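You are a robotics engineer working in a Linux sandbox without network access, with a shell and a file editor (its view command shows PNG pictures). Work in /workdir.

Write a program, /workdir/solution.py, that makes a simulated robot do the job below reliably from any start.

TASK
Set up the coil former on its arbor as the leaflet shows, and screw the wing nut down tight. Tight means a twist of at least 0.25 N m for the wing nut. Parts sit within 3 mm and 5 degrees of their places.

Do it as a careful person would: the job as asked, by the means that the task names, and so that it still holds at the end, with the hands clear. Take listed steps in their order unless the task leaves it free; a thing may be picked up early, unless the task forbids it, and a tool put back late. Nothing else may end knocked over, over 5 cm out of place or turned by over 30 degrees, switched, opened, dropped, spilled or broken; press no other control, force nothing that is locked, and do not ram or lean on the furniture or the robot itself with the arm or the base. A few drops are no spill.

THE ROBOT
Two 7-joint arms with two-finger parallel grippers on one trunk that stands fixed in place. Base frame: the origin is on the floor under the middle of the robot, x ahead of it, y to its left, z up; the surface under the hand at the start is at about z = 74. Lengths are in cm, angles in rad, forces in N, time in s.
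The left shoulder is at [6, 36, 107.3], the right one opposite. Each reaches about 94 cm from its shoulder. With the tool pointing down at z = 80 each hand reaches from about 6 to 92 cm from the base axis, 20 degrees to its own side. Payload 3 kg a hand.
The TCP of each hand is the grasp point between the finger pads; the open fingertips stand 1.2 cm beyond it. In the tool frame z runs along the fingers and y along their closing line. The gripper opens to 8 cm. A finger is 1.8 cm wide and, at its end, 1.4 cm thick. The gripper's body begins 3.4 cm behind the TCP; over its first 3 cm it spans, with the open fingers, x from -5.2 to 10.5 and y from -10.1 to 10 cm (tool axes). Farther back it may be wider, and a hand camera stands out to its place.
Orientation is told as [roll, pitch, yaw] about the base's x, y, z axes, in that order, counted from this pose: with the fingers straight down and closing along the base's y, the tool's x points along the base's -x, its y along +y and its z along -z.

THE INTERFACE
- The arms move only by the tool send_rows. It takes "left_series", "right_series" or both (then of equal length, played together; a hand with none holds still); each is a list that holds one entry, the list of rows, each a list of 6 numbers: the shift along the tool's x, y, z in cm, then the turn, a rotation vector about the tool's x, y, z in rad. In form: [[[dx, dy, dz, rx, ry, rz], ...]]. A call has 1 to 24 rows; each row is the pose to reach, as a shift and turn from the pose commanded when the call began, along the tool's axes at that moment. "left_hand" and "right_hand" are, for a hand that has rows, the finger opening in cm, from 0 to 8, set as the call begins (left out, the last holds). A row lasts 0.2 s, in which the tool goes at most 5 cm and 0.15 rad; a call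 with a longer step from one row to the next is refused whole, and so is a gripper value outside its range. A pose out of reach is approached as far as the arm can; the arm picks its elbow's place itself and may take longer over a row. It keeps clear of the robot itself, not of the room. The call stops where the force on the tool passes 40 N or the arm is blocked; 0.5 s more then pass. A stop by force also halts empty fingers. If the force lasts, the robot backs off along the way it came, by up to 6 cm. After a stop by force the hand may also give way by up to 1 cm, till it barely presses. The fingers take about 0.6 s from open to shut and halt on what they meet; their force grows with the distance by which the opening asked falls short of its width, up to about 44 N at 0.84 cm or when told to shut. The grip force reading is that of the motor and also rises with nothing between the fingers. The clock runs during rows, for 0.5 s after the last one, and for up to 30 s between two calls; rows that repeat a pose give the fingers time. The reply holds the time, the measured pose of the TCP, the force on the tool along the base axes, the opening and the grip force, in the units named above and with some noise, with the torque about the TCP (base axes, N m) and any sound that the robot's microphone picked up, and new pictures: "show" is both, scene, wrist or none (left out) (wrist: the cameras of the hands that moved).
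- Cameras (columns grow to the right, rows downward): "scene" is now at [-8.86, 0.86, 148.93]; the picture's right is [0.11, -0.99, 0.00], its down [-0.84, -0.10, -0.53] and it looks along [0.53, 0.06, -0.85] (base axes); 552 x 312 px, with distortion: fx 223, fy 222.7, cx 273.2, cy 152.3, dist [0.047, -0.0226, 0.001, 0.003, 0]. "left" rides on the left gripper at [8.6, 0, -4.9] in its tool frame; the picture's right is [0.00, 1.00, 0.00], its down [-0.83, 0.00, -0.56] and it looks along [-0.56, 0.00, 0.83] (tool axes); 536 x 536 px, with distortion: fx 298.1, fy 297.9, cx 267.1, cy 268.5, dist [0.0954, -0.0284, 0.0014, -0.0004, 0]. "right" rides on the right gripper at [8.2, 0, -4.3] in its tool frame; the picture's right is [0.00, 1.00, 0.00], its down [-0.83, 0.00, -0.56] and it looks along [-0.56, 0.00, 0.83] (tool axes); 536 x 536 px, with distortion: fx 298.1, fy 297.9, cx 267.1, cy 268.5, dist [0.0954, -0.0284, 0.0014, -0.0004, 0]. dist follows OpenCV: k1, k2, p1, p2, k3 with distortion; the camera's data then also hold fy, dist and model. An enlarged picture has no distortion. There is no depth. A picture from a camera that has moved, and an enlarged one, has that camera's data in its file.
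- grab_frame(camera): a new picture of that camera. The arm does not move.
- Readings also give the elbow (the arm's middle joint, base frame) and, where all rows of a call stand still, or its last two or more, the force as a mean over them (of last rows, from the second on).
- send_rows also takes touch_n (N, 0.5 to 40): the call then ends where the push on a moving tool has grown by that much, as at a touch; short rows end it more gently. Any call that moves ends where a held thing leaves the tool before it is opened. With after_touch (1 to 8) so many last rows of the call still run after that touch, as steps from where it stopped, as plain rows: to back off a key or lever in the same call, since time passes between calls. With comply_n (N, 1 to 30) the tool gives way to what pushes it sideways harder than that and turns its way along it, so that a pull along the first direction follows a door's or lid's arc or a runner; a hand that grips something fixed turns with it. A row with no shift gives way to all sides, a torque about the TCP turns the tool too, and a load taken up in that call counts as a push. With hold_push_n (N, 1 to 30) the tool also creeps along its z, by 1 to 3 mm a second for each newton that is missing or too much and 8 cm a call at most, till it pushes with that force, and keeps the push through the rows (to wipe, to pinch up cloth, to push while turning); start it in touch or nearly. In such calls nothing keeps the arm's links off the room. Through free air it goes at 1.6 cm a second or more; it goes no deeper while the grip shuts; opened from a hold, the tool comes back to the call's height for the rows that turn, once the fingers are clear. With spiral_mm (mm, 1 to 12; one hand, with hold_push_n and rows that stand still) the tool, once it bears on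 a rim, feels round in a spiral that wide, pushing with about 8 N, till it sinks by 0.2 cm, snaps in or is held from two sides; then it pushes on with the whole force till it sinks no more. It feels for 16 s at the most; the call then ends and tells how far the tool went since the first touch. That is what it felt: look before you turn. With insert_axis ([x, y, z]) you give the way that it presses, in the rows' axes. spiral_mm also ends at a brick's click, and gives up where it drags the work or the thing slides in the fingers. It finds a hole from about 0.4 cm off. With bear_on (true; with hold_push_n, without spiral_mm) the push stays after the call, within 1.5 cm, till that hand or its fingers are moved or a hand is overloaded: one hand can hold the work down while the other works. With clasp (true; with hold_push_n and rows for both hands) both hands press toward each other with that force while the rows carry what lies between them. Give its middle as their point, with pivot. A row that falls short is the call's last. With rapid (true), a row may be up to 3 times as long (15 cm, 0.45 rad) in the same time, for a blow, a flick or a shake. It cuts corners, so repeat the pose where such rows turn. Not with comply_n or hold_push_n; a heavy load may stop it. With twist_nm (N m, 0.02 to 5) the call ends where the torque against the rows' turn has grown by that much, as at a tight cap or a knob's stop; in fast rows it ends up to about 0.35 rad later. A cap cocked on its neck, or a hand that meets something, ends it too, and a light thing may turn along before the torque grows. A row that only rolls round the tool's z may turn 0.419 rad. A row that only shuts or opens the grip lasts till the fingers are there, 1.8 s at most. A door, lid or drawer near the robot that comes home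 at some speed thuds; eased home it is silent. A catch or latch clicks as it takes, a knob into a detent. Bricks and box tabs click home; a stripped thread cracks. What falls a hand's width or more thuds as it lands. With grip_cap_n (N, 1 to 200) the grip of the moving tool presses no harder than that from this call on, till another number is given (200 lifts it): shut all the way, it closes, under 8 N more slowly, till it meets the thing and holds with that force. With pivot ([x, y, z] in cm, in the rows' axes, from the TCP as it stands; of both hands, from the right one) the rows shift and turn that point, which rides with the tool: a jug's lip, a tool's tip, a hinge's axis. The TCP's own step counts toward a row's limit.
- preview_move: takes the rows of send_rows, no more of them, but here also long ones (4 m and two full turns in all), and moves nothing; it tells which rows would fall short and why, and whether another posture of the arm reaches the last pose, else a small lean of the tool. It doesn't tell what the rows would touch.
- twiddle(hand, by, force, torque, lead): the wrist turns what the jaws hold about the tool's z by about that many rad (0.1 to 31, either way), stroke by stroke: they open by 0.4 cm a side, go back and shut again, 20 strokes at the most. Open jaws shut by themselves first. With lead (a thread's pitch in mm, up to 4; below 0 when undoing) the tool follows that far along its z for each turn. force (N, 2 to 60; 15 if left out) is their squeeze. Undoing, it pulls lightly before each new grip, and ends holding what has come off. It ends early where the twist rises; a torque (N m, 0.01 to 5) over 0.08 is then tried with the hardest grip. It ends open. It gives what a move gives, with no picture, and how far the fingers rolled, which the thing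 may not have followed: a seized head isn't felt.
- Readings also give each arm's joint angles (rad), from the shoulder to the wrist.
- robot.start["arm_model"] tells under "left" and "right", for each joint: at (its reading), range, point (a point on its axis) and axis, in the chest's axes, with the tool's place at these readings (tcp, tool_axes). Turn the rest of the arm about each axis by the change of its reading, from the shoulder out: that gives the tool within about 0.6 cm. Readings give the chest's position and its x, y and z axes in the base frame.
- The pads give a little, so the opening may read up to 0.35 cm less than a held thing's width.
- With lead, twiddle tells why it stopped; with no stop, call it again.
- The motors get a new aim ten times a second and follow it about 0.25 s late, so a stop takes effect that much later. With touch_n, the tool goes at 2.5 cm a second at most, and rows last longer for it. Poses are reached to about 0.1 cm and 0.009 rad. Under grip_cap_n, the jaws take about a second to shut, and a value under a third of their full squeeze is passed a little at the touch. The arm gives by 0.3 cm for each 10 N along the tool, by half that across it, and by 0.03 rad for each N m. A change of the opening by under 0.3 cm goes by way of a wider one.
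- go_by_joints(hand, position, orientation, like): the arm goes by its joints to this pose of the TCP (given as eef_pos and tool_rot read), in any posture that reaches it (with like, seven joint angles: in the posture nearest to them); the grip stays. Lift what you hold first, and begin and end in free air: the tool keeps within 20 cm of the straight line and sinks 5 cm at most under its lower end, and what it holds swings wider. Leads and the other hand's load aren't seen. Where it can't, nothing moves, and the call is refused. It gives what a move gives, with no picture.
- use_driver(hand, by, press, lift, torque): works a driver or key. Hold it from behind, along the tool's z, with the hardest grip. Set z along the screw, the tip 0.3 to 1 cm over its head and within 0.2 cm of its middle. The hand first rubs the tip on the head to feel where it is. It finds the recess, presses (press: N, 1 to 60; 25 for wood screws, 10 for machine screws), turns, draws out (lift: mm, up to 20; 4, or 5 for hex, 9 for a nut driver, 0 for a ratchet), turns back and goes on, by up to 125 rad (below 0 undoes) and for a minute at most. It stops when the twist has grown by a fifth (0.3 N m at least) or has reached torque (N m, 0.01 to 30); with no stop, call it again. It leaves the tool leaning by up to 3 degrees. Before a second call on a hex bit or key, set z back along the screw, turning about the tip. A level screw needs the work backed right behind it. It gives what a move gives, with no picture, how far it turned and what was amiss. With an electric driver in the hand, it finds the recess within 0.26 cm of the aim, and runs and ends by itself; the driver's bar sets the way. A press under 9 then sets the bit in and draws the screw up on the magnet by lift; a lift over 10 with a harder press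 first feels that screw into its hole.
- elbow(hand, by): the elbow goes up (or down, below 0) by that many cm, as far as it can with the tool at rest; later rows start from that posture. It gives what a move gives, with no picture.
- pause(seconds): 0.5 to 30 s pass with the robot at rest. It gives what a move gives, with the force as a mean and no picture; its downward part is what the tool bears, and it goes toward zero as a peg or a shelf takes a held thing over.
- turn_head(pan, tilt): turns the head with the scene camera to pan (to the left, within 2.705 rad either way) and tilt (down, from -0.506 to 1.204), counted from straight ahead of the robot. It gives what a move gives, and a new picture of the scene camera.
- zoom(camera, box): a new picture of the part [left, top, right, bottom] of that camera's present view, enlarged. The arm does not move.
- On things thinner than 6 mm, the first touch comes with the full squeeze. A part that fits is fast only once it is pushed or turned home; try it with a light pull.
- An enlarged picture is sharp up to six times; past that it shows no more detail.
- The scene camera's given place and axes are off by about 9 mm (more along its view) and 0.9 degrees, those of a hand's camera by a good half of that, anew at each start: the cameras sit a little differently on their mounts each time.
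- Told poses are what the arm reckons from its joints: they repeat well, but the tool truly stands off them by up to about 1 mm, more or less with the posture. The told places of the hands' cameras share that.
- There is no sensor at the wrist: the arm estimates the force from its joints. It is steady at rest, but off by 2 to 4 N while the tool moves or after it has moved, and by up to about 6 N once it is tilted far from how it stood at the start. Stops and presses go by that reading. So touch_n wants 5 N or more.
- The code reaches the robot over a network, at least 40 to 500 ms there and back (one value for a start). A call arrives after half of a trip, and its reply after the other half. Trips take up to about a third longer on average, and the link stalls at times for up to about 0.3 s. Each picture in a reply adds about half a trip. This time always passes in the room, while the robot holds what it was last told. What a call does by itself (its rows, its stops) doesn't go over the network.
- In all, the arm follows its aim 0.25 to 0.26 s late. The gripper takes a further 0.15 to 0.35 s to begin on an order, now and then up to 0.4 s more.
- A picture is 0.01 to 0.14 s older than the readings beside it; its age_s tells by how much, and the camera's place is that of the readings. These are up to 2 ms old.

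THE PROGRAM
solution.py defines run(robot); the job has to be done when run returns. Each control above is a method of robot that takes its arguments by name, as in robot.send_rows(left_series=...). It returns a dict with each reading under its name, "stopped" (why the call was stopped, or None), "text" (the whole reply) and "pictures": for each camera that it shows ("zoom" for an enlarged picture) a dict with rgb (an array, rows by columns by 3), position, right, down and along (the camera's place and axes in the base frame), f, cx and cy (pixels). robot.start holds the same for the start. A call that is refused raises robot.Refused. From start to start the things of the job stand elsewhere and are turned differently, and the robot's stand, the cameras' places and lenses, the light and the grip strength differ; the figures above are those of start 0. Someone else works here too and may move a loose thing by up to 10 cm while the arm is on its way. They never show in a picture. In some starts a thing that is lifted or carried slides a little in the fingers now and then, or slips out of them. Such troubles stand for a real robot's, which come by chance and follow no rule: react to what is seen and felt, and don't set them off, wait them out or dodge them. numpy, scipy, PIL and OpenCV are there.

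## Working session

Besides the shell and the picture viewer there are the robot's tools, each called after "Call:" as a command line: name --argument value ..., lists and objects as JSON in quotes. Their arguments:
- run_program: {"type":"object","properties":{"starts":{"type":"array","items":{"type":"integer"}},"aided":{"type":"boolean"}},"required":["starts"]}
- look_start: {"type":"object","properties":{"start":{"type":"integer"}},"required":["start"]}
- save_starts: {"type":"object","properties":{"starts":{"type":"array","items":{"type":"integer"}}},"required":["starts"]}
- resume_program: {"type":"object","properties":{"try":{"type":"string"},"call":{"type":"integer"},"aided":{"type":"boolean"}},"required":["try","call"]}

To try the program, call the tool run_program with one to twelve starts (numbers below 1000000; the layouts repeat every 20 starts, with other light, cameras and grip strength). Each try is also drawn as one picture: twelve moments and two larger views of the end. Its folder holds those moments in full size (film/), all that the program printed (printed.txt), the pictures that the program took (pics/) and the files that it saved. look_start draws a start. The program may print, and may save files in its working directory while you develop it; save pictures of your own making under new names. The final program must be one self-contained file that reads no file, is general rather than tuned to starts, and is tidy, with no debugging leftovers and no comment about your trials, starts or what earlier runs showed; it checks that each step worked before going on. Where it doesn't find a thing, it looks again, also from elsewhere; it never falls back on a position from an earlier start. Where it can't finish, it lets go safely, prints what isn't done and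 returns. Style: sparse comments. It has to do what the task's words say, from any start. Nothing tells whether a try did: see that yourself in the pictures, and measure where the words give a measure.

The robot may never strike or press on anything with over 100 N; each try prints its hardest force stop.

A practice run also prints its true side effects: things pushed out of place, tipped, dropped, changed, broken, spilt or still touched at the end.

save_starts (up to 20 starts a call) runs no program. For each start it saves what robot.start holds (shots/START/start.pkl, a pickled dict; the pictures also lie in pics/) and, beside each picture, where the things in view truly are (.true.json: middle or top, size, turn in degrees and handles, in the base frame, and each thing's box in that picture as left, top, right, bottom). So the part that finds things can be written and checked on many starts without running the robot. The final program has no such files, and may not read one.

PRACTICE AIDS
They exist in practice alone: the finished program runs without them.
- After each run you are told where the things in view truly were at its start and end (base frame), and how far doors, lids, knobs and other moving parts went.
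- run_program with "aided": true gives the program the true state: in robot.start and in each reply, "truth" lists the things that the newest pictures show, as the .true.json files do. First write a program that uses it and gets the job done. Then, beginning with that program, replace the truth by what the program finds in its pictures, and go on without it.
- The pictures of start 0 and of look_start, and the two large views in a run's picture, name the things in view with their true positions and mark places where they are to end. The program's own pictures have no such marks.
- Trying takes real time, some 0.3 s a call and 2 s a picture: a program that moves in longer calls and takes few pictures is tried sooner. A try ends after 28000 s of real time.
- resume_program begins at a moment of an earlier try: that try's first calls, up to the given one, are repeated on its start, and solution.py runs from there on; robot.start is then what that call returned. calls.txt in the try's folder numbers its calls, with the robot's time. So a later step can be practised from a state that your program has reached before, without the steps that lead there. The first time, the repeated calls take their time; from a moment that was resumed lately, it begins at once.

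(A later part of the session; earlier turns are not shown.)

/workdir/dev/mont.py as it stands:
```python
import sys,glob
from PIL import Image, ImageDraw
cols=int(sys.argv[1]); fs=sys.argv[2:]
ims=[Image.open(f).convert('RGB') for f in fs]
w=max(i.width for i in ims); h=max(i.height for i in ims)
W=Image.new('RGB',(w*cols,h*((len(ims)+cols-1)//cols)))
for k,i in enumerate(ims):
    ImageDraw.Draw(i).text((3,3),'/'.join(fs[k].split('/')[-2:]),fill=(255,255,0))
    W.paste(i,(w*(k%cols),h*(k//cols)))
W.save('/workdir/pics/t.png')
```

```bash
cd /workdir && python3 dev/tr.py runs/026_start0 283 302; echo; python3 dev/tr.py runs/026_start1 50 58; echo;  python3 dev/tr.py runs/026_start1 398 446; ls runs/026_start0 | tail -22
```

```text
 #283 t427.9 l n8 {h: 8.0} -> [12.24 -2.53 19.21] [0.0, 0.051, 0.302] F[0.2, 0.3, 1.6] Mz 0.12 w8.0 g0.0 q3 0.2 
EXAMINE f076_examine_cheek True sup [0.67, 0.67, 0.67, 0.67, 0.67] [13.3 3.21 0.09] yaw 0.03 tilt 0.00 err [ 0.01 -0.03 0.08] yaw -0.1 tt 0
pick cheek (built 2 wall 642)
 #285 t436.2 l n7 -> [12.24 -2.55 37.15] [0.0, 0.049, 0.3] F[0.4, 0.3, 1.4] Mz -0.01 w8.0 g0.1 q3 0.2 
 #286 t440.1 l n16 -> [-46.06 -11.26 37.88] [-0.003, 0.002, 0.005] F[0.4, -0.2, 1.1] Mz 0.03 w8.0 g0.0 q3 -0.5 
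 #288 t443.8 r n14 {h: 6.800000000000001} -> [13.22 3.34 15.51] [0.0, 0.002, 1.604] F[0.2, 1.4, -0.7] Mz -0.08 w6.74 g0.1 q3 -0.1 
 #289 t445.2 r n4 -> [13.27 3.53 8.3 ] [0.0, 0.0, 1.602] F[-0.8, 0.9, -0.4] Mz -0.15 w6.74 g0.1 q3 -0.1 
 f077_confirm_cheek sup 0.75 [13.27 3.24 -0. ] yaw 0.04 tilt 0.00 moved [-0.08 -0.13 0. ] err [-0.12 0.05 -0.01] yaw -0.0 tt 0
 #291 t446.9 r n3 -> [13.2 3.32 6.39] [-0.002, 0.0, 1.611] F[0.1, -0.4, -0.5] Mz -0.03 w6.74 g0.0 q3 -0.1 
 #292 t450.2 r n13 {touch_n: 9} -> [13.2 3.24 1.31] [0.0, 0.0, 1.602] F[-1.2, 0.4, -0.8] Mz -0.01 w6.74 g0.0 q3 -0.1 
 f078_confirm_cheek sup 0.60 [13.23 3.2 -0. ] yaw 0.03 tilt 0.00 moved [-0.04 -0.03 0. ] err [-0.15 0.09 -0.01] yaw -0.1 tt 0
 #294 t452.5 r n4 {h: 0.0} -> [13.2 3.25 1.33] [0.0, 0.0, 1.602] F[-0.8, 0.0, 0.2] Mz -0.02 w5.3 g44.2 q3 -0.1 
slip_on (built 2 wall 665)
 #295 t455.8 r n13 -> [-0.09 0.11 13.54] [0.0, -0.002, 1.572] F[-0.4, 0.9, -1.2] Mz -0.04 w5.3 g43.6 q3 -0.1 
 f079_in_hand_cheek sup 0.81 [-0.01 -0.01 12.28] yaw 0.01 tilt 0.00 moved [ 0.05 -0.03 0.06] err [-0.16 0.02 -0.02] yaw 0.3 tt 0
 #297 t457.5 r n3 {touch_n: 15} -> [-0.07 0.14 13.01] [0.0, 0.003, 1.567] F[1.5, -0.5, 0.5] Mz -0.07 w5.3 g43.4 q3 -0.1 
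 #298 t460.4 r n18 {touch_n: 18} -> [-0.05 0.12 10.23] [-0.002, 0.003, 1.567] F[-4.4, 1.0, 1.3] Mz -0.18 w0.98 g43.8 q3 -0.1 STOP row 11 (right hand): touch; now lies on the rows line, as fa
 #299 t461.5 r n5 -> [-0.05 0.12 10.23] [0.0, 0.005, 1.567] F[-1.8, 1.7, -3.5] Mz -0.09 w0.98 g44.0 q3 -0.1 STOP row 3 (right hand): the force on the tool passed its limit at 59 N (the readi
Trouble: the right hand did not get to its place (row 3 (right hand): the force on the tool passed its limit at 59 N (the readings are from after the stop); is now the measured one).
get_bearings (built 2 wall 679)
 #300 t463.0 r n4 {h: 0.0} -> [-0.05 0.12 10.23] [0.0, 0.003, 1.567] F[2.8, 2.8, -5.3] Mz -0.18 w0.98 g44.3 q3 -0.1 
lay_down (built 2 wall 680)
 #302 t464.3 r n19 -> [-0.05 0.12 10.24] [0.0, 0.003, 1.567] F[0.9, 2.3, -7.6] Mz -0.08 w0.98 g44.5 q3 -0.1 STOP row 3 (right hand): the force on the tool passed its limit at 55 N (the readi
Trouble: the right hand did not get to its place (row 3 (right hand): the force on the tool passed its limit at 55 N (the readings are from after the stop); is now the measured one).
get_bearings (built 2 wall 682)

 #50 t71.7 l n13 {h: 6.800000000000001} -> [-15.23 -3.45 15.62] [0.005, 0.003, -1.442] F[0.8, -2.6, 3.1] Mz 0.06 w6.81 g0.0 q3 -0.8 
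 #51 t73.0 l n4 -> [-15.14 -3.56 9.54] [0.0, -0.003, -1.44] F[-0.4, -0.5, 1.0] Mz -0.1 w6.81 g0.1 q3 -0.7 
 f017_confirm_cheek sup 0.77 [-15.14 -3.46 1.74] yaw -3.01 tilt 0.00 moved [ 0.01 -0.12 0. ] err [-0.02 -0.02 0.01] yaw -0.6 tt 0
 #53 t74.4 l n3 -> [-15.2 -3.46 7.63] [0.0, -0.003, -1.44] F[0.3, 0.1, 1.8] Mz -0.01 w6.81 g0.0 q3 -0.6 
 #54 t77.6 l n13 {touch_n: 9} -> [-15.23 -3.4 2.53] [0.0, 0.005, -1.44] F[1.2, 1.2, 1.4] Mz -0.06 w6.81 g0.0 q3 -0.4 
 f018_confirm_cheek sup 0.79 [-15.17 -3.47 1.74] yaw -3.01 tilt 0.00 moved [0.03 0. 0. ] err [-0.03 0.02 0.01] yaw -0.6 tt 0
 #56 t79.6 l n4 {h: 0.0} -> [-15.23 -3.4 2.53] [0.0, 0.005, -1.44] F[0.8, -0.3, 1.9] Mz -0.01 w5.33 g38.8 q3 -0.4 
slip_on (built 0 wall 111)
Trouble: row 12 steps farther than a row can; nothing moved.
get_bearings (built 0 wall 112)
 #58 t81.0 l n4 {h: 0.0} -> [-15.23 -3.4 2.53] [0.0, 0.005, -1.44] F[0.5, -0.4, 1.2] Mz 0.05 w5.33 g39.0 q3 -0.4 
lay_down (built 0 wall 116)

 #398 t562.8 r n7 {h: 8.0} -> [10.57 -6.46 20.23] [0.003, 0.045, 2.016] F[-3.4, 0.9, -0.7] Mz 0.12 w7.99 g0.1 q3 0.0 
EXAMINE f096_examine_wing True sup [0.82, 0.82, 0.82, 0.82, 0.82] [ 4.61 -8.67 1.55] yaw 0.27 tilt 2.16 err [-0.2 -0. 0.04] yaw -0.5 tt 124
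relocate wing nut (built 6 wall 842)
pick wing nut (built 6 wall 842)
 #400 t569.9 r n7 -> [10.54 -6.55 37.03] [0.003, 0.045, 2.014] F[-0.7, -0.2, -0.1] Mz 0.04 w7.99 g0.1 q3 0.0 
 #401 t573.9 r n17 -> [ 63.98 -20.25 38.19] [-0.001, -0.002, 0.004] F[-0.5, 1.6, 0.1] Mz 0.04 w7.99 g0.0 q3 -0.3 
 #403 t577.1 l n13 {h: 6.4} -> [ 4.97 -10.07 15.58] [0.002, -0.42, 0.267] F[-0.3, 0.6, 1.3] Mz 0.03 w6.4 g0.1 q3 0.6 
 #404 t578.4 l n4 -> [ 4.89 -10.12 8.68] [0.002, -0.421, 0.276] F[1.5, -1.2, 1.2] Mz 0.11 w6.4 g0.0 q3 0.3 
 f097_confirm_wing sup 0.85 [ 4.6 -8.67 1.56] yaw 0.27 tilt 2.16 moved [ 0.04 -0.1 -0.11] err [-0.05 -0. 0.03] yaw -0.7 tt 124
 #406 t579.9 l n3 -> [ 4.91 -10.02 6.62] [-0.012, -0.415, 0.272] F[0.9, 0.9, 2.6] Mz -0.11 w6.4 g0.1 q3 -0.3 
 #407 t583.0 l n13 {touch_n: 9} -> [ 4.91 -9.95 1.6 ] [-0.012, -0.415, 0.272] F[0.2, 0.3, 1.1] Mz -0.11 w6.4 g0.1 q3 -0.7 
 #408 t584.8 l n4 {h: 0.0} -> [ 4.91 -9.96 1.6 ] [-0.011, -0.415, 0.272] F[0.9, -0.3, 0.4] Mz -0.11 w4.85 g38.9 q3 -0.7 
lay_down (built 6 wall 861)
 #410 t587.1 l n8 -> [ 6.15 -12.46 3.28] [0.002, 0.166, 0.276] F[1.3, -2.0, 2.9] Mz -0.15 w4.85 g39.2 q3 0.4 
 #411 t588.8 l n6 {touch_n: 7} -> [ 6.08 -12.55 1.85] [0.003, 0.166, 0.267] F[-0.2, 0.4, 3.2] Mz 0.07 w4.85 g38.7 q3 0.4 
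 #412 t590.6 l n4 {h: 6.05} -> [ 6.06 -12.58 1.76] [0.003, 0.166, 0.267] F[0.7, -1.4, 0.7] Mz -0.01 w6.03 g0.0 q3 0.4 
 #413 t592.8 l n8 -> [ 6. -12.54 15.66] [0.002, 0.171, 0.267] F[1.8, -2.8, 0.7] Mz -0.19 w6.03 g0.0 q3 0.5 
 #417 t593.9 l n2 -> [ 5.99 -12.54 17.59] [0.002, 0.171, 0.267] F[1.1, -2.6, 2.1] Mz -0.14 w6.03 g0.1 q3 0.6 
 #418 t596.9 l n12 {h: 8.0} -> [ 1.11 -14.78 17.6 ] [0.0, 0.051, -1.042] F[1.5, -2.4, 1.1] Mz 0.03 w7.99 g0.2 q3 0.5 
 #419 t597.9 l n2 -> [ 1.11 -14.8 17.35] [0.0, 0.052, -1.04] F[1.0, -1.3, 0.7] Mz 0.09 w7.99 g0.0 q3 0.5 
 #421 t600.0 l n7 {h: 8.0} -> [ 4. -17.17 17.57] [-0.004, 0.051, -0.337] F[1.7, -0.4, 1.7] Mz -0.14 w7.99 g0.1 q3 0.6 
 #422 t600.9 l n2 -> [ 3.91 -17.33 17.36] [0.002, 0.044, -0.338] F[0.6, -2.3, 0.1] Mz 0.04 w7.99 g0.1 q3 0.6 
 #424 t603.2 l n8 {h: 8.0} -> [ 8.4 -17.15 17.59] [-0.002, 0.049, 0.461] F[1.7, -1.8, 2.8] Mz 0.0 w7.99 g0.0 q3 0.7 
 #425 t604.2 l n2 -> [ 8.4 -17.04 17.37] [-0.002, 0.049, 0.459] F[0.7, -1.2, 1.9] Mz 0.0 w7.99 g0.0 q3 0.7 
EXAMINE f098_examine_wing True sup [0.3, 0.84, 0.84, 0.84, 0.84, 0.84] [ 5.73 -11.52 1.07] yaw -2.87 tilt 1.57 err [-0. -0.08 0. ] yaw 0.5 tt 90
relocate wing nut (built 6 wall 888)
pick wing nut (built 6 wall 888)
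 #428 t610.7 l n5 {h: 6.400000000000001} -> [ 6.09 -13.18 15.57] [-0.002, -0.41, 0.269] F[0.2, -3.5, 2.2] Mz 0.08 w6.4 g0.0 q3 0.6 
 #429 t612.4 l n4 -> [ 6.11 -12.98 8.62] [0.005, -0.426, 0.267] F[0.7, -2.0, 3.0] Mz 0.09 w6.4 g0.0 q3 -0.2 
 f099_confirm_wing sup 0.87 [ 5.71 -11.53 1.07] yaw -2.87 tilt 1.56 moved [ 0.02 -0. 0.01] err [-0.02 -0.06 0.01] yaw 0.4 tt 90
 #431 t613.8 l n3 -> [ 6.11 -13.15 6.58] [0.007, -0.417, 0.267] F[-0.1, -1.2, 1.5] Mz -0.04 w6.4 g0.1 q3 -0.5 
 #432 t616.8 l n12 {touch_n: 9} -> [ 6.08 -13.1 1.72] [-0.003, -0.415, 0.273] F[1.0, -0.4, 1.9] Mz 0.11 w6.4 g0.0 q3 -0.8 
 #433 t618.6 l n4 {h: 0.0} -> [ 6.08 -13.11 1.72] [-0.003, -0.415, 0.273] F[1.2, -0.3, 1.7] Mz 0.11 w4.81 g39.2 q3 -0.8 
lay_down (built 6 wall 901)
Trouble: there is no free place for the wing nut.
get_bearings (built 6 wall 902)
 #434 t620.1 l n4 {h: 0.0} -> [ 6.08 -13.11 1.72] [-0.003, -0.415, 0.273] F[1.0, -0.3, 1.8] Mz 0.11 w4.81 g39.3 q3 -0.8 
lay_down (built 6 wall 903)
Trouble: there is no free place for the wing nut.
get_bearings (built 6 wall 903)
 #435 t621.6 l n4 {h: 0.0} -> [ 6.08 -13.11 1.72] [-0.003, -0.415, 0.273] F[1.2, -0.8, 1.5] Mz 0.11 w4.81 g39.0 q3 -0.8 
lay_down (built 6 wall 905)
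Trouble: there is no free place for the wing nut.
get_bearings (built 6 wall 905)
 #436 t623.1 l n4 {h: 0.0} -> [ 6.08 -13.11 1.72] [-0.003, -0.415, 0.273] F[0.8, -1.0, 1.3] Mz 0.11 w4.81 g38.8 q3 -0.8 
lay_down (built 6 wall 907)
Trouble: there is no free place for the wing nut.
get_bearings (built 6 wall 907)
 #437 t624.6 l n4 {h: 0.0} -> [ 6.09 -13.11 1.72] [-0.003, -0.415, 0.273] F[1.3, -1.2, 1.4] Mz 0.14 w4.81 g38.8 q3 -0.8 
lay_down (built 6 wall 909)
Trouble: there is no free place for the wing nut.
get_bearings (built 6 wall 909)
 #438 t626.2 l n4 {h: 0.0} -> [ 6.09 -13.11 1.72] [-0.003, -0.415, 0.273] F[1.0, -1.2, 1.3] Mz 0.11 w4.81 g38.9 q3 -0.8 
lay_down (built 6 wall 911)
Trouble: there is no free place for the wing nut.
get_bearings (built 6 wall 911)
 #439 t627.6 l n4 {h: 0.0} -> [ 6.09 -13.11 1.72] [-0.003, -0.415, 0.273] F[1.1, -1.2, 1.4] Mz 0.13 w4.81 g38.5 q3 -0.8 
lay_down (built 6 wall 913)
Trouble: there is no free place for the wing nut.
get_bearings (built 6 wall 913)
f066_confirm_small.jpg
f067_confirm_wing.jpg
f068_confirm_collar.jpg
f069_strays_cheek.jpg
f070_examine_cheek.jpg
f070_examine_cheek.pkl
f071_confirm_cheek.jpg
f072_confirm_small.jpg
f073_confirm_wing.jpg
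f074_confirm_collar.jpg
f075_strays_cheek.jpg
f076_examine_cheek.jpg
f076_examine_cheek.pkl
f077_confirm_cheek.jpg
f078_confirm_cheek.jpg
f079_in_hand_cheek.jpg
film
film.png
pics
printed.txt
solution.py
trace.txt
```

```bash
cd /workdir && ls runs/026_start1 | grep -v '^f[0-9]'; sed -n 55,60p runs/026_start1/calls.txt | cut -c1-1500; grep -n "calibrated" runs/026_start1/trace.txt
```

```text
calls.txt
film
film.png
pics
printed.txt
solution.py
trace.txt
55 77.7 s zoom
56 79.6 s send_rows
57 81.0 s send_rows
58 81.1 s preview_move
59 86.0 s send_rows
60 88.0 s send_rows
16:  calibrated [55.842 13.956 73.964] -1.5731 [ 0.04  -0.292  0.966 -0.001  0.002  0.001] 0.73
27:  calibrated [55.99  13.936 73.929] -1.5742 [ 0.038  1.018 -0.915  0.006 -0.005  0.01 ] 0.76
```

```bash
cd /workdir && for s in 8 9 10; do python3 dev/tr.py runs/026_start$s | grep -v preview | sed 's/sup \[\([0-9.]*\)[^]]*\]/\1/; s/ err.*//; s/(the readings.*//' | cut -c1-130 | head -60; done
```

```text
== runs/026_start8
#49 Trouble: the collar is not where it was.
#69 f025_collar True 0.86 [-4.19 7.81 0.08] yaw -1.20 tilt 0.00
#79 lay_down (built 0 wall 176)
#93 f028_collar True 0.9 [ 15. -11.97 0.09] yaw -1.79 tilt 0.00
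#104 TESTDROP cheek [-2.11 -1.02 13. ] yaw 0.04 tilt 3.14
#125 f038_cheek True 0.76 [-7.29 -3.67 0.92] yaw 2.62 tilt 0.30
#134 Trouble: the fingers missed the cheek.
#153 f047_cheek True 0.76 [-7.56 -6.13 0.13] yaw -0.33 tilt 0.00
#153 nudge cheek (built 0 wall 352)
#181 f055_cheek True 0.72 [-5.52 -8.04 0.08] yaw -0.33 tilt 0.01
#181 nudge cheek (built 0 wall 421)
#207 f063_cheek True 0.67 [-2.92 -9.14 0.08] yaw 2.81 tilt 0.01
#207 nudge cheek (built 0 wall 479)
#233 f071_cheek True 0.72 [-5.65 -7.93 0.09] yaw -0.33 tilt 0.01
#233 nudge cheek (built 0 wall 544)
#259 f079_cheek True 0.7 [-3.07 -8.97 0.09] yaw -0.33 tilt 0.01
#259 nudge cheek (built 0 wall 609)
#285 f087_cheek True 0.72 [-5.72 -7.88 0.13] yaw -0.33 tilt 0.01
#285 nudge cheek (built 0 wall 668)
#311 f095_cheek True 0.71 [-3.14 -8.95 0.09] yaw -0.33 tilt 0.01
#311 nudge cheek (built 0 wall 728)
#337 f103_cheek True 0.72 [-5.88 -7.8 0.09] yaw 2.81 tilt 0.01
#337 nudge cheek (built 0 wall 788)
#353 nudge cheek (built 1 wall 830)
#369 nudge cheek (built 2 wall 869)
  #376 l n17  -> [-5.52 -7.84  1.8 ]  row 3 : the force on the tool passed its limit at 40 N 
#393 f117_cheek True 0.73 [-5.83 -7.73 0.57] yaw -0.32 tilt 3.14
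#393 nudge cheek (built 2 wall 921)
#417 f123_cheek True 0.72 [ 1.12 -7.81 0.11] yaw -0.32 tilt 0.01
#426 lay_down (built 2 wall 996)
#445 f126_cheek True 0.72 [ 6. -11.92 0.07] yaw -0.32 tilt 0.01
#491 TESTDROP cheek [ 0.07 -0.22 13.06] yaw 0.00 tilt 3.08
#507 f140_cheek True 0.75 [-4.37 -9.44 0.08] yaw 0.00 tilt 0.01
#516 lay_down (built 4 wall 1173)
#530 f143_cheek True 0.75 [ 6.17 -14.91 0.13] yaw -3.14 tilt 0.00
#537 Trouble: the cheek is not where it was.
#552 f149_cheek True 0.71 [ 6.14 -14.91 0.11] yaw -3.14 tilt 0.01
#579 TESTDROP collar [-0.39 0.39 13.7 ] yaw 1.36 tilt 3.13
#595 f158_collar True 0.86 [-1.84 8.63 0.07] yaw 0.24 tilt 0.00
#595 nudge collar (built 5 wall 1327)
#617 f161_collar True 0.81 [0.96 9.37 0.09] yaw 1.06 tilt 0.00
#617 nudge collar (built 5 wall 1379)
#641 f164_collar True 0.83 [6.85 9.45 0.06] yaw -0.52 tilt 0.00
#666 Trouble: the wing nut is not where it was.
#679 f172_wing True 0.81 [ -2.53 -14.64 0.05] yaw 2.07 tilt 0.01
#690 TESTDROP wing nut [ 0.2 -0.11 13.56] yaw -0.20 tilt 3.11
#704 f176_wing True 0.79 [ 3.08 -0.76 9.16] yaw -0.30 tilt 0.25
#835 The wing nut took a twist of -0.01 N m.
#858 The wing nut took a twist of 0.14 N m.
#874 The wing nut took a twist of 0.66 N m.
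#877 Done: the former is built and the wing nut is tight.
#877 cpu 183.788188914 wall 2136.7364819049835
== runs/026_start9
#54 lay_down (built 0 wall 111)
#70 f019_wing True 0.84 [-8.86 -8.92 0.06] yaw -2.19 tilt 0.00
#77 Trouble: the cheek is not where it was.
#98 f029_cheek True 0.76 [-17.59 0.2 1.82] yaw -0.22 tilt 0.01
#105 Trouble: the cheek is not where it was.
#126 f039_cheek True 0.76 [-17.6 0.21 1.82] yaw -0.22 tilt 0.01
#133 Trouble: the cheek is not where it was.
#153 f049_cheek True 0.75 [-17.62 0.22 1.75] yaw -0.22 tilt 0.01
#164 TESTDROP cheek [ 0.19 0.05 13.06] yaw 0.00 tilt 3.02
#185 f059_cheek True 0.74 [-6.98 9.64 0.09] yaw -3.09 tilt 0.01
#185 nudge cheek (built 0 wall 372)
#214 f067_cheek True 0.75 [-10.52 8.33 0.07] yaw 0.05 tilt 0.00
#214 nudge cheek (built 0 wall 437)
#244 f075_cheek False 0.22 [-6.06 1.42 12.84] yaw -2.76 tilt 0.67
#257 f077_cheek True 0.75 [-20.18 8.29 0.08] yaw 0.06 tilt 0.00
#257 nudge cheek (built 0 wall 533)
#284 f085_cheek True 0.74 [-26.11 8.31 0.07] yaw -3.08 tilt 0.00
#284 nudge cheek (built 0 wall 597)
#312 f093_cheek True 0.75 [-29.26 5.2 0.08] yaw -3.08 tilt 0.01
#319 Trouble: the cheek is not where it was.
#339 f103_cheek True 0.77 [-19.81 -8.29 1.76] yaw -0.25 tilt 0.01
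#350 f104_cheek True 0.77 [-29.28 5.19 0.07] yaw 0.06 tilt 0.00
  #376 r n11  -> [-1.08 -1.47 14.02]  row 11 : the held thing left the tool
#394 f117_large True 0.87 [ -5.3 -10.19 2.3 ] yaw -2.92 tilt 2.95
#404 f119_wing True 0.8 [-9.65 -8.78 0.05] yaw -1.86 tilt 0.01
#448 TESTDROP small block [ 0.06 -0.89 13.91] yaw -0.01 tilt 3.00
#465 f133_small True 0.88 [ -3.76 -22.7 0.15] yaw -3.08 tilt 0.00
#515 TESTDROP collar [ 7.48 -5.6 13.66] yaw 1.57 tilt 3.14
#533 f147_collar True 0.82 [ 7.58 -5.56 0.05] yaw -2.12 tilt 0.00
#561 TESTDROP wing nut [-6.53 -5.89 6.05] yaw -1.86 tilt 3.14
#575 f155_wing True 0.81 [-9.77 -8.75 0.06] yaw 1.28 tilt 0.00
#677 The wing nut took a twist of 0.91 N m.
#680 Done: the former is built and the wing nut is tight.
#680 cpu 132.264683304 wall 1422.7200753688812
== runs/026_start10
  #100 l n4  -> [-4.04 -3.13 13.02] [-0.002, 0.007, -1.501] F[0.6, 1.4, 0.4] Mz 0.0 w6.83 g0.0 q3 0.4  ['heard: thud']
#100 TESTDROP cheek [-4.1 -3.17 13. ] yaw -3.07 tilt 3.13
#120 f034_cheek True 0.74 [-6.93 -6.02 1.07] yaw 3.12 tilt 2.94
#128 lay_down (built 2 wall 293)
  #130 r n9  -> [ -6.35 -12.65   3.48]  row 7 : the held thing left the tool
#147 f040_cheek True 0.77 [-6.58 -7.2 0.04] yaw 0.02 tilt 0.01
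#193 TESTDROP cheek [-2.69 0.18 13.04] yaw -3.10 tilt 3.14
#214 f054_cheek True 0.72 [-10.65 1.97 0.83] yaw -2.72 tilt 0.14
  #223 l n11  -> [ 0.12 -0.01 13.64]  row 11 : the held thing left the tool
#239 f059_cheek False 0.2 [3.32 3.04 7.65] yaw -2.95 tilt 1.42
#248 f060_cheek True 0.75 [-0.29 0.01 10.71] yaw 0.03 tilt 0.65
#255 lay_down (built 4 wall 593)
  #259 l n4  -> [ -0.05 -14.95   1.31]  row 1 : the force on the tool passed its limit at 40 N 
#269 f062_cheek True 0.77 [ -0.01 -14.97 0.07] yaw 0.02 tilt 0.01
#426 The wing nut took a twist of 0.10 N m.
#450 The wing nut took a twist of 0.38 N m.
#474 The wing nut took a twist of 0.23 N m.
#498 The wing nut took a twist of 0.10 N m.
#498 Trouble: the wing nut does not run down.
#512 f091_wing True 0.84 [-0. -0. 9.92] yaw 1.72 tilt 0.01
#540 The wing nut took a twist of 0.10 N m.
#562 The wing nut took a twist of 0.14 N m.
#584 The wing nut took a twist of 0.04 N m.
#607 The wing nut took a twist of 0.05 N m.
#629 The wing nut took a twist of 0.11 N m.
#629 Trouble: the wing nut does not run down.
#643 f098_wing True 0.83 [ 0. -0.02 9.96] yaw -1.42 tilt 0.00
#670 The wing nut took a twist of 0.99 N m.
#673 Done: the former is built and the wing nut is tight.
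#673 cpu 75.431106326 wall 1831.6909623146057
```

```bash
cd /workdir && python3 dev/tr.py runs/026_start10 396 452 70 | cut -c1-175
```

```text
 #396 t684.8 r n4 {h: 0.0} -> [ 0.1 -0.09 11.52] [0.002, 0.002, 2.824] F[1.9, 1.0, 0.1] Mz 0.08 w1.9 g45.1 q3 0.6 
 #397 t688.3 r n13 {twist_nm: 0.3} -> [ 0.15 0.09 11.45] [0.0, 0.0, -0.302] F[5.3, -0.7, 1.7] Mz 0.09 w1.9 g45.3 q3 0.1 
 #398 t691.1 r n4 {h: 6.5} -> [ 0.16 0.08 11.43] [0.0, 0.0, -0.3] F[0.8, -1.1, 1.6] Mz 0.12 w6.45 g0.0 q3 0.1 
 f085_on_stud_wing sup 0.90 [-0.02 -0.14 10.09] yaw 1.29 tilt 0.00 moved [-0.14 0.02 -0.08] err [-0.07 0.11 0.19] yaw 0.2 tt 0
 #400 t694.7 r n11 -> [ 0.09 -0.04 11.39] [0.002, -0.003, 2.88] F[1.1, -0.5, -1.1] Mz 0.06 w6.45 g0.0 q3 0.6 
 #401 t695.8 r n2 -> [ 0.08 -0.16 11.36] [0.002, -0.004, 2.859] F[1.4, -0.1, -1.5] Mz 0.03 w6.45 g0.0 q3 0.6 
 #402 t696.9 r n2 -> [ 0.08 -0.08 11.39] [0.002, -0.004, 2.859] F[1.0, -0.5, -1.8] Mz 0.06 w6.45 g0.1 q3 0.6 
 #403 t699.0 r n4 {h: 0.0} -> [ 0.12 -0.08 11.4 ] [0.002, -0.004, 2.859] F[0.1, -1.8, -1.4] Mz 0.0 w1.88 g45.0 q3 0.6 
 #404 t705.7 r n24 {twist_nm: 0.3} -> [ 0.11 -0.1 11.35] [0.0, 0.002, -0.293] F[0.0, -0.9, 0.2] Mz 0.2 w1.9 g44.7 q3 0.1 
 #405 t708.0 r n4 {h: 6.5} -> [ 0.11 -0.1 11.34] [0.0, 0.001, -0.299] F[0.5, -0.6, -0.2] Mz 0.05 w6.55 g0.2 q3 0.1 
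 f086_on_stud_wing sup 0.86 [-0.02 -0.13 10.02] yaw 1.71 tilt 0.00 moved [-0.13 0.02 -0.07] err [-0.06 0.11 0.12] yaw 0.2 tt 0
 #407 t711.8 r n12 -> [ 0.09 -0.07 11.37] [0.002, -0.005, -2.992] F[0.8, -0.2, 1.2] Mz -0.11 w6.55 g0.0 q3 0.6 
 #408 t714.1 r n4 {h: 0.0} -> [ 0.15 -0.09 11.32] [0.0, -0.007, -2.998] F[-0.2, -2.1, 1.0] Mz 0.01 w1.88 g44.6 q3 0.6 
 #409 t715.8 r n24 {twist_nm: 0.3} -> [ 0.11 -0.1 11.32] [-0.002, -0.002, 2.918] F[0.2, -2.1, 1.2] Mz 0.11 w1.9 g44.8 q3 0.6 STOP row 3 (right hand): the torque grew by the am
tighten (built 6 wall 1005)
 #410 t717.1 r n3 -> [ 0.11 -0.11 11.32] [0.0, -0.002, 2.907] F[0.4, -1.5, 0.7] Mz 0.39 w1.88 g45.3 q3 0.6 
 #411 t718.4 r n3 -> [ 0.11 -0.11 11.32] [0.0, -0.002, 2.883] F[-2.4, -3.5, 3.2] Mz 0.12 w1.85 g45.0 q3 0.6 
 #412 t719.7 r n3 -> [ 0.1 -0.11 11.32] [0.0, -0.002, 2.862] F[1.0, 0.2, 0.4] Mz 0.24 w1.9 g44.9 q3 0.6 
 #413 t721.0 r n3 -> [ 0.1 -0.11 11.32] [0.0, -0.002, 2.845] F[0.1, -1.1, 1.3] Mz 0.21 w1.9 g45.1 q3 0.6 
 #414 t722.3 r n3 -> [ 0.1 -0.12 11.32] [-0.002, -0.002, 2.826] F[1.0, 0.2, 0.5] Mz 0.12 w1.9 g45.4 q3 0.6 
 #415 t723.6 r n3 -> [ 0.08 -0.12 11.35] [-0.002, -0.002, 2.808] F[1.0, -0.6, 0.5] Mz 0.34 w1.9 g44.8 q3 0.6 
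 #416 t724.9 r n3 -> [ 0.08 -0.13 11.35] [0.0, -0.003, 2.789] F[1.2, -0.8, 0.5] Mz 0.34 w1.9 g44.7 q3 0.6 
 #417 t726.2 r n3 -> [ 0.07 -0.14 11.35] [0.0, -0.004, 2.765] F[1.7, -1.2, 0.3] Mz 0.13 w1.9 g45.1 q3 0.6 
 #418 t727.5 r n3 -> [ 0.07 -0.14 11.35] [0.0, -0.003, 2.749] F[0.8, -2.0, 1.5] Mz 0.18 w1.9 g44.5 q3 0.6 
 #419 t728.8 r n3 -> [ 0.06 -0.15 11.35] [0.0, -0.003, 2.726] F[1.5, -1.3, 0.1] Mz 0.19 w1.9 g45.3 q3 0.6 
 #420 t730.0 r n0 {seconds: 0.5} -> [ 0.06 -0.15 11.34] [0.0, -0.004, 2.723] F[0.7, -1.5, 0.3] Mz 0.06 w1.9 g45.4 q3 0.6 
 #421 t731.2 r n0 {seconds: 0.5} -> [ 0.06 -0.15 11.34] [0.0, -0.004, 2.723] F[0.4, -1.5, 1.0] Mz 0.12 w1.9 g45.0 q3 0.6 
 #422 t732.4 r n0 {seconds: 0.5} -> [ 0.06 -0.15 11.34] [0.0, -0.004, 2.721] F[0.3, -1.5, 0.7] Mz 0.15 w1.9 g45.1 q3 0.6 
 #423 t734.8 r n4 {h: 6.5} -> [ 0.1 -0.04 11.33] [-0.002, -0.004, 2.723] F[1.5, -1.5, -0.4] Mz 0.06 w6.45 g0.1 q3 0.6 
 #424 t736.0 r n0 {seconds: 0.5} -> [ 0.1 -0.04 11.33] [-0.002, -0.004, 2.723] F[1.4, -1.5, -0.5] Mz 0.05 w6.45 g0.1 q3 0.6 
 #425 t737.2 r n0 {seconds: 0.5} -> [ 0.1 -0.04 11.33] [-0.002, -0.004, 2.723] F[1.3, -1.3, -0.6] Mz -0.01 w6.45 g0.1 q3 0.6 
 #426 t738.4 r n0 {seconds: 0.5} -> [ 0.1 -0.05 11.33] [-0.002, -0.004, 2.723] F[1.2, -1.4, -0.5] Mz -0.01 w6.45 g0.1 q3 0.6 
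The wing nut took a twist of 0.10 N m.
 #427 t739.9 r n4 {h: 6.5} -> [ 0.09 -0.04 11.33] [-0.002, -0.004, 2.723] F[1.1, -1.5, -0.5] Mz -0.01 w6.45 g0.0 q3 0.6 
 f087_on_stud_wing sup 0.89 [ 0.03 0.1 10. ] yaw 1.71 tilt 0.01 moved [ 0.1 -0.03 -0.02] err [0.15 0.05 0.1 ] yaw 0.2 tt 0
 #429 t741.7 r n2 -> [ 0.11 -0.05 11.3 ] [0.0, 0.0, -2.993] F[-0.1, 0.1, -0.3] Mz 0.15 w6.45 g0.0 q3 0.6 
 #430 t742.8 r n2 -> [ 0.13 0.02 11.35] [0.0, 0.0, -3.0] F[0.0, 0.3, -0.4] Mz 0.11 w6.45 g0.1 q3 0.6 
 #431 t743.9 r n2 -> [ 0.13 0.12 11.35] [0.0, 0.0, -3.0] F[0.0, -0.1, -1.4] Mz -0.1 w6.45 g0.0 q3 0.6 
 #432 t746.1 r n4 {h: 0.0} -> [ 0.13 0.12 11.35] [0.0, 0.0, -3.0] F[-1.2, -1.7, 0.6] Mz -0.16 w1.88 g44.9 q3 0.6 
 #433 t748.2 r n24 {twist_nm: 0.3} -> [ 0.17 0.13 11.34] [0.002, 0.0, 2.805] F[1.4, -1.9, 0.4] Mz 0.06 w1.9 g44.8 q3 0.6 STOP row 4 (right hand): the torque grew by the amount
tighten (built 6 wall 1086)
 #434 t749.5 r n3 -> [ 0.17 0.13 11.34] [0.0, 0.0, 2.791] F[1.2, -2.3, 0.6] Mz 0.27 w1.9 g45.1 q3 0.6 
 #435 t750.8 r n3 -> [ 0.17 0.12 11.34] [0.0, 0.0, 2.775] F[1.9, -0.8, 0.4] Mz 0.3 w1.9 g44.6 q3 0.6 
 #436 t752.1 r n3 -> [ 0.17 0.12 11.33] [0.0, -0.002, 2.751] F[0.4, -2.4, 1.0] Mz 0.22 w1.9 g44.4 q3 0.6 
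 #437 t753.4 r n3 -> [ 0.18 0.13 11.33] [0.0, -0.004, 2.737] F[-1.6, -1.3, 0.0] Mz 0.27 w1.9 g45.0 q3 0.6 
 #438 t754.8 r n3 -> [ 0.19 0.14 11.33] [0.0, -0.003, 2.714] F[0.6, -1.2, 1.4] Mz 0.26 w1.9 g44.8 q3 0.5 
 #439 t756.0 r n3 -> [ 0.19 0.12 11.33] [0.0, -0.003, 2.691] F[-0.5, -1.3, 1.1] Mz 0.25 w1.88 g45.3 q3 0.5 
 #440 t757.4 r n3 -> [ 0.18 0.12 11.33] [0.0, -0.005, 2.676] F[-3.7, -1.6, 1.0] Mz 0.37 w1.9 g44.8 q3 0.5 
 #441 t758.7 r n3 -> [ 0.18 0.1 11.33] [0.0, -0.002, 2.658] F[-3.8, -2.4, 1.5] Mz 0.51 w1.9 g44.9 q3 0.5 
 #442 t760.0 r n3 -> [ 0.17 0.09 11.34] [0.003, -0.002, 2.641] F[-3.5, -2.3, 1.2] Mz 0.48 w1.9 g45.1 q3 0.5 
 #443 t761.3 r n3 -> [ 0.19 0.08 11.33] [0.003, 0.004, 2.62] F[-3.0, -2.0, -0.4] Mz 0.53 w1.93 g45.0 q3 0.5 
 #444 t762.5 r n0 {seconds: 0.5} -> [ 0.18 0.08 11.32] [0.004, 0.005, 2.616] F[-1.0, -0.2, -0.6] Mz 0.42 w1.93 g44.7 q3 0.5 
 #445 t763.7 r n0 {seconds: 0.5} -> [ 0.18 0.07 11.32] [0.004, 0.005, 2.616] F[-3.6, -2.2, -0.3] Mz 0.5 w1.93 g45.6 q3 0.5 
 #446 t764.9 r n0 {seconds: 0.5} -> [ 0.18 0.07 11.33] [0.004, 0.005, 2.616] F[-2.9, -2.3, -0.1] Mz 0.38 w1.93 g44.3 q3 0.5 
 #447 t767.7 r n4 {h: 6.5} -> [ 0.19 0.08 11.33] [0.004, 0.005, 2.614] F[1.7, -1.4, -1.3] Mz 0.07 w6.5 g0.0 q3 0.5 
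 #448 t768.9 r n0 {seconds: 0.5} -> [ 0.19 0.08 11.33] [0.004, 0.005, 2.614] F[1.8, -1.4, -1.1] Mz 0.07 w6.5 g0.0 q3 0.5 
 #449 t770.1 r n0 {seconds: 0.5} -> [ 0.19 0.08 11.33] [0.004, 0.005, 2.614] F[1.6, -1.4, -1.2] Mz 0.07 w6.5 g0.1 q3 0.5 
 #450 t771.3 r n0 {seconds: 0.5} -> [ 0.2 0.08 11.33] [0.004, 0.005, 2.614] F[1.6, -1.4, -1.0] Mz 0.03 w6.5 g0.1 q3 0.5 
The wing nut took a twist of 0.38 N m.
 #451 t772.8 r n4 {h: 6.5} -> [ 0.2 0.08 11.33] [0.004, 0.005, 2.614] F[1.8, -1.2, -1.1] Mz 0.02 w6.5 g0.0 q3 0.5 
 f088_on_stud_wing sup 0.90 [ 0.04 0.07 10. ] yaw 1.71 tilt 0.01 moved [ 0.07 -0.04 -0. ] err [0.13 0.04 0.1 ] yaw 0.3 tt 0
```

```bash
cd /workdir && for s in 4 9 11 8 3; do echo == $s; grep -B3 "not where it was" runs/026_start$s/trace.txt | grep -v '^--' | grep confirm | cut -c1-170; done; grep -h confirm runs/026_start*/trace.txt | awk '{print $1, $3}' | sed 's/f[0-9]*_//' | sort | awk '{a[$1]=a[$1]" "$2} END{for(k in a){n=split(a[k],v," "); s=""; for(i=1;i<=n&&i<=22;i++) s=s" "v[i]; print k, n, s}}'
```

```text
== 4
    f018_confirm_cheek sup 0.44 [-17.63  -0.91   1.7 ] yaw 2.89 tilt 0.00 moved [ 0.07 -0.03  0.  ] err [-0.06  0.01  0.08] yaw -0.1 tt 0
    f028_confirm_cheek sup 0.38 [-17.67  -0.93   1.7 ] yaw -0.25 tilt 0.00 moved [-0.08  0.01  0.  ] err [-0.08  0.04  0.08] yaw -0.2 tt 0
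    f038_confirm_cheek sup 0.40 [-17.65  -0.92   1.7 ] yaw -0.25 tilt 0.00 moved [-0.05 -0.    0.  ] err [-0.07  0.03  0.08] yaw -0.1 tt 0
== 9
    f021_confirm_cheek sup 0.44 [-17.71   0.22   1.7 ] yaw 2.93 tilt 0.00 moved [0.05 0.02 0.  ] err [ 0.17 -0.02  0.02] yaw -0.2 tt 0
    f031_confirm_cheek sup 0.42 [-17.69   0.23   1.7 ] yaw -0.21 tilt 0.00 moved [-0.03 -0.02  0.  ] err [ 0.18 -0.03  0.02] yaw -0.2 tt 0
    f041_confirm_cheek sup 0.37 [-17.71   0.24   1.7 ] yaw -0.21 tilt 0.00 moved [-0.05 -0.01  0.  ] err [ 0.19 -0.02  0.02] yaw -0.2 tt 0
    f095_confirm_cheek sup 0.42 [-19.89  -8.31   1.7 ] yaw 2.89 tilt 0.00 moved [ 0.03  0.02 -0.  ] err [ 0.14 -0.04  0.02] yaw -0.2 tt 0
== 11
    f028_confirm_cheek sup 0.28 [-9.27  0.28  1.79] yaw 0.06 tilt 0.00 moved [-0.38  0.01 -0.  ] err [0.07 0.53 0.17] yaw -0.0 tt 2
    f038_confirm_cheek sup 0.41 [-8.86  0.32  1.7 ] yaw 0.07 tilt 0.00 moved [-0.08 -0.   -0.  ] err [0.11 0.12 0.07] yaw 0.1 tt 2
    f080_confirm_large sup 0.41 [  3.84 -10.96  -0.09] yaw -0.27 tilt 0.00 moved [-0.18  0.03 -0.  ] err [ 0.25  0.34 -0.08] yaw -1.2 tt 180
== 8
    f017_confirm_collar sup 0.13 [2.68 5.28 0.  ] yaw 1.57 tilt 0.00 moved [-1.33  0.45  0.  ] err [-2.43 -6.93 -0.09] yaw 80.0 tt 0
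    f145_confirm_cheek sup 0.45 [  6.02 -14.92   0.  ] yaw -3.14 tilt 0.00 moved [0.08 0.   0.  ] err [ 0.06  0.09 -0.04] yaw -0.1 tt 180
    f170_confirm_wing sup 0.43 [ -2.51 -14.56   0.  ] yaw 1.90 tilt 0.00 moved [ 0.03 -0.06  0.  ] err [ 0.24 -0.08 -0.09] yaw -9.1 tt 0
== 3
    f104_confirm_cheek sup 0.44 [14.96  1.81 -0.15] yaw -0.10 tilt 0.00 moved [-0.14  0.18  0.  ] err [ 0.15  0.24 -0.09] yaw -0.5 tt 0
confirm_collar 130  0.13 0.53 0.55 0.56 0.56 0.57 0.57 0.57 0.58 0.58 0.58 0.60 0.60 0.60 0.60 0.61 0.62 0.62 0.64 0.65 0.66 0.66
confirm_small 112  0.34 0.37 0.47 0.49 0.61 0.61 0.62 0.62 0.62 0.63 0.63 0.63 0.63 0.64 0.64 0.64 0.65 0.65 0.65 0.66 0.66 0.66
confirm_cheek 272  0.28 0.33 0.37 0.38 0.40 0.41 0.42 0.42 0.44 0.44 0.44 0.45 0.45 0.46 0.46 0.47 0.47 0.48 0.48 0.48 0.48 0.49
confirm_large 71  0.41 0.56 0.57 0.58 0.58 0.65 0.65 0.65 0.66 0.69 0.70 0.71 0.72 0.73 0.73 0.74 0.74 0.75 0.75 0.75 0.75 0.75
confirm_wing 135  0.24 0.26 0.43 0.50 0.51 0.51 0.52 0.52 0.52 0.54 0.55 0.56 0.56 0.57 0.67 0.68 0.69 0.69 0.69 0.69 0.69 0.69
```

```bash
cd /workdir && grep -H confirm runs/026_start*/trace.txt runs/022_start*/trace.txt | awk '$4<0.40' | sed 's/runs.//; s/.trace.txt://; s/ tilt.*moved/ mv/' | cut -c1-170; python3 dev/mont.py 3 runs/026_start9/f020_confirm_cheek.jpg runs/026_start9/f021_confirm_cheek.jpg runs/026_start9/f041_confirm_cheek.jpg runs/026_start4/f028_confirm_cheek.jpg runs/026_start11/f028_confirm_cheek.jpg runs/026_start8/f170_confirm_wing.jpg
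```

```text
026_start11    f028_confirm_cheek sup 0.28 [-9.27  0.28  1.79] yaw 0.06 mv [-0.38  0.01 -0.  ] err [0.07 0.53 0.17] yaw -0.0 tt 2
026_start11    f065_confirm_wing sup 0.26 [ 9.87 -7.68  0.  ] yaw 1.97 mv [ 0.3   0.53 -0.  ] err [1.65 1.32 0.02] yaw -4.2 tt 0
026_start11    f072_confirm_small sup 0.34 [21.06  2.16  0.09] yaw 2.18 mv [0.04 0.13 0.  ] err [0.19 0.11 0.02] yaw -0.0 tt 0
026_start4    f028_confirm_cheek sup 0.38 [-17.67  -0.93   1.7 ] yaw -0.25 mv [-0.08  0.01  0.  ] err [-0.08  0.04  0.08] yaw -0.2 tt 0
026_start7    f088_confirm_small sup 0.37 [15.39 -4.51  0.  ] yaw -2.10 mv [-0.08  0.77 -0.  ] err [ 0.07 -0.04 -0.04] yaw 4.6 tt 0
026_start8    f017_confirm_collar sup 0.13 [2.68 5.28 0.  ] yaw 1.57 mv [-1.33  0.45  0.  ] err [-2.43 -6.93 -0.09] yaw 80.0 tt 0
026_start9    f041_confirm_cheek sup 0.37 [-17.71   0.24   1.7 ] yaw -0.21 mv [-0.05 -0.01  0.  ] err [ 0.19 -0.02  0.02] yaw -0.2 tt 0
026_start9    f101_confirm_cheek sup 0.33 [-29.39   5.22   0.  ] yaw -3.08 mv [ 0.13 -0.02  0.  ] err [ 0.26 -0.02  0.02] yaw 0.4 tt 180
026_start9    f114_confirm_wing sup 0.24 [-9.34 -8.5   0.  ] yaw -2.15 mv [-0.12 -0.62  0.  ] err [ 0.46 -0.39 -0.03] yaw -16.4 tt 0
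022_start23    f021_confirm_large sup 0.13 [19.49  1.44  0.  ] yaw -2.95 mv [ 1.14 -0.81  0.  ] err [-2.85 -6.14  0.  ] yaw -10.1 tt 0
022_start24    f044_confirm_cheek sup 0.32 [-6.07 -7.15  0.  ] yaw 2.45 mv [0.03 0.04 0.  ] err [-0.02  0.16  0.04] yaw 0.5 tt 0
022_start29    f053_confirm_wing sup 0.21 [11.64 -5.79 -0.05] yaw 2.27 mv [0.58 0.27 0.  ] err [-5.97 -1.81 -0.05] yaw -6.3 tt 0
022_start30    f068_confirm_wing sup 0.24 [3.1  8.57 8.79] yaw -0.36 mv [-0.31 -1.   -1.16] err [ 9.72 -3.33 -2.76] yaw 2.1 tt 0
```

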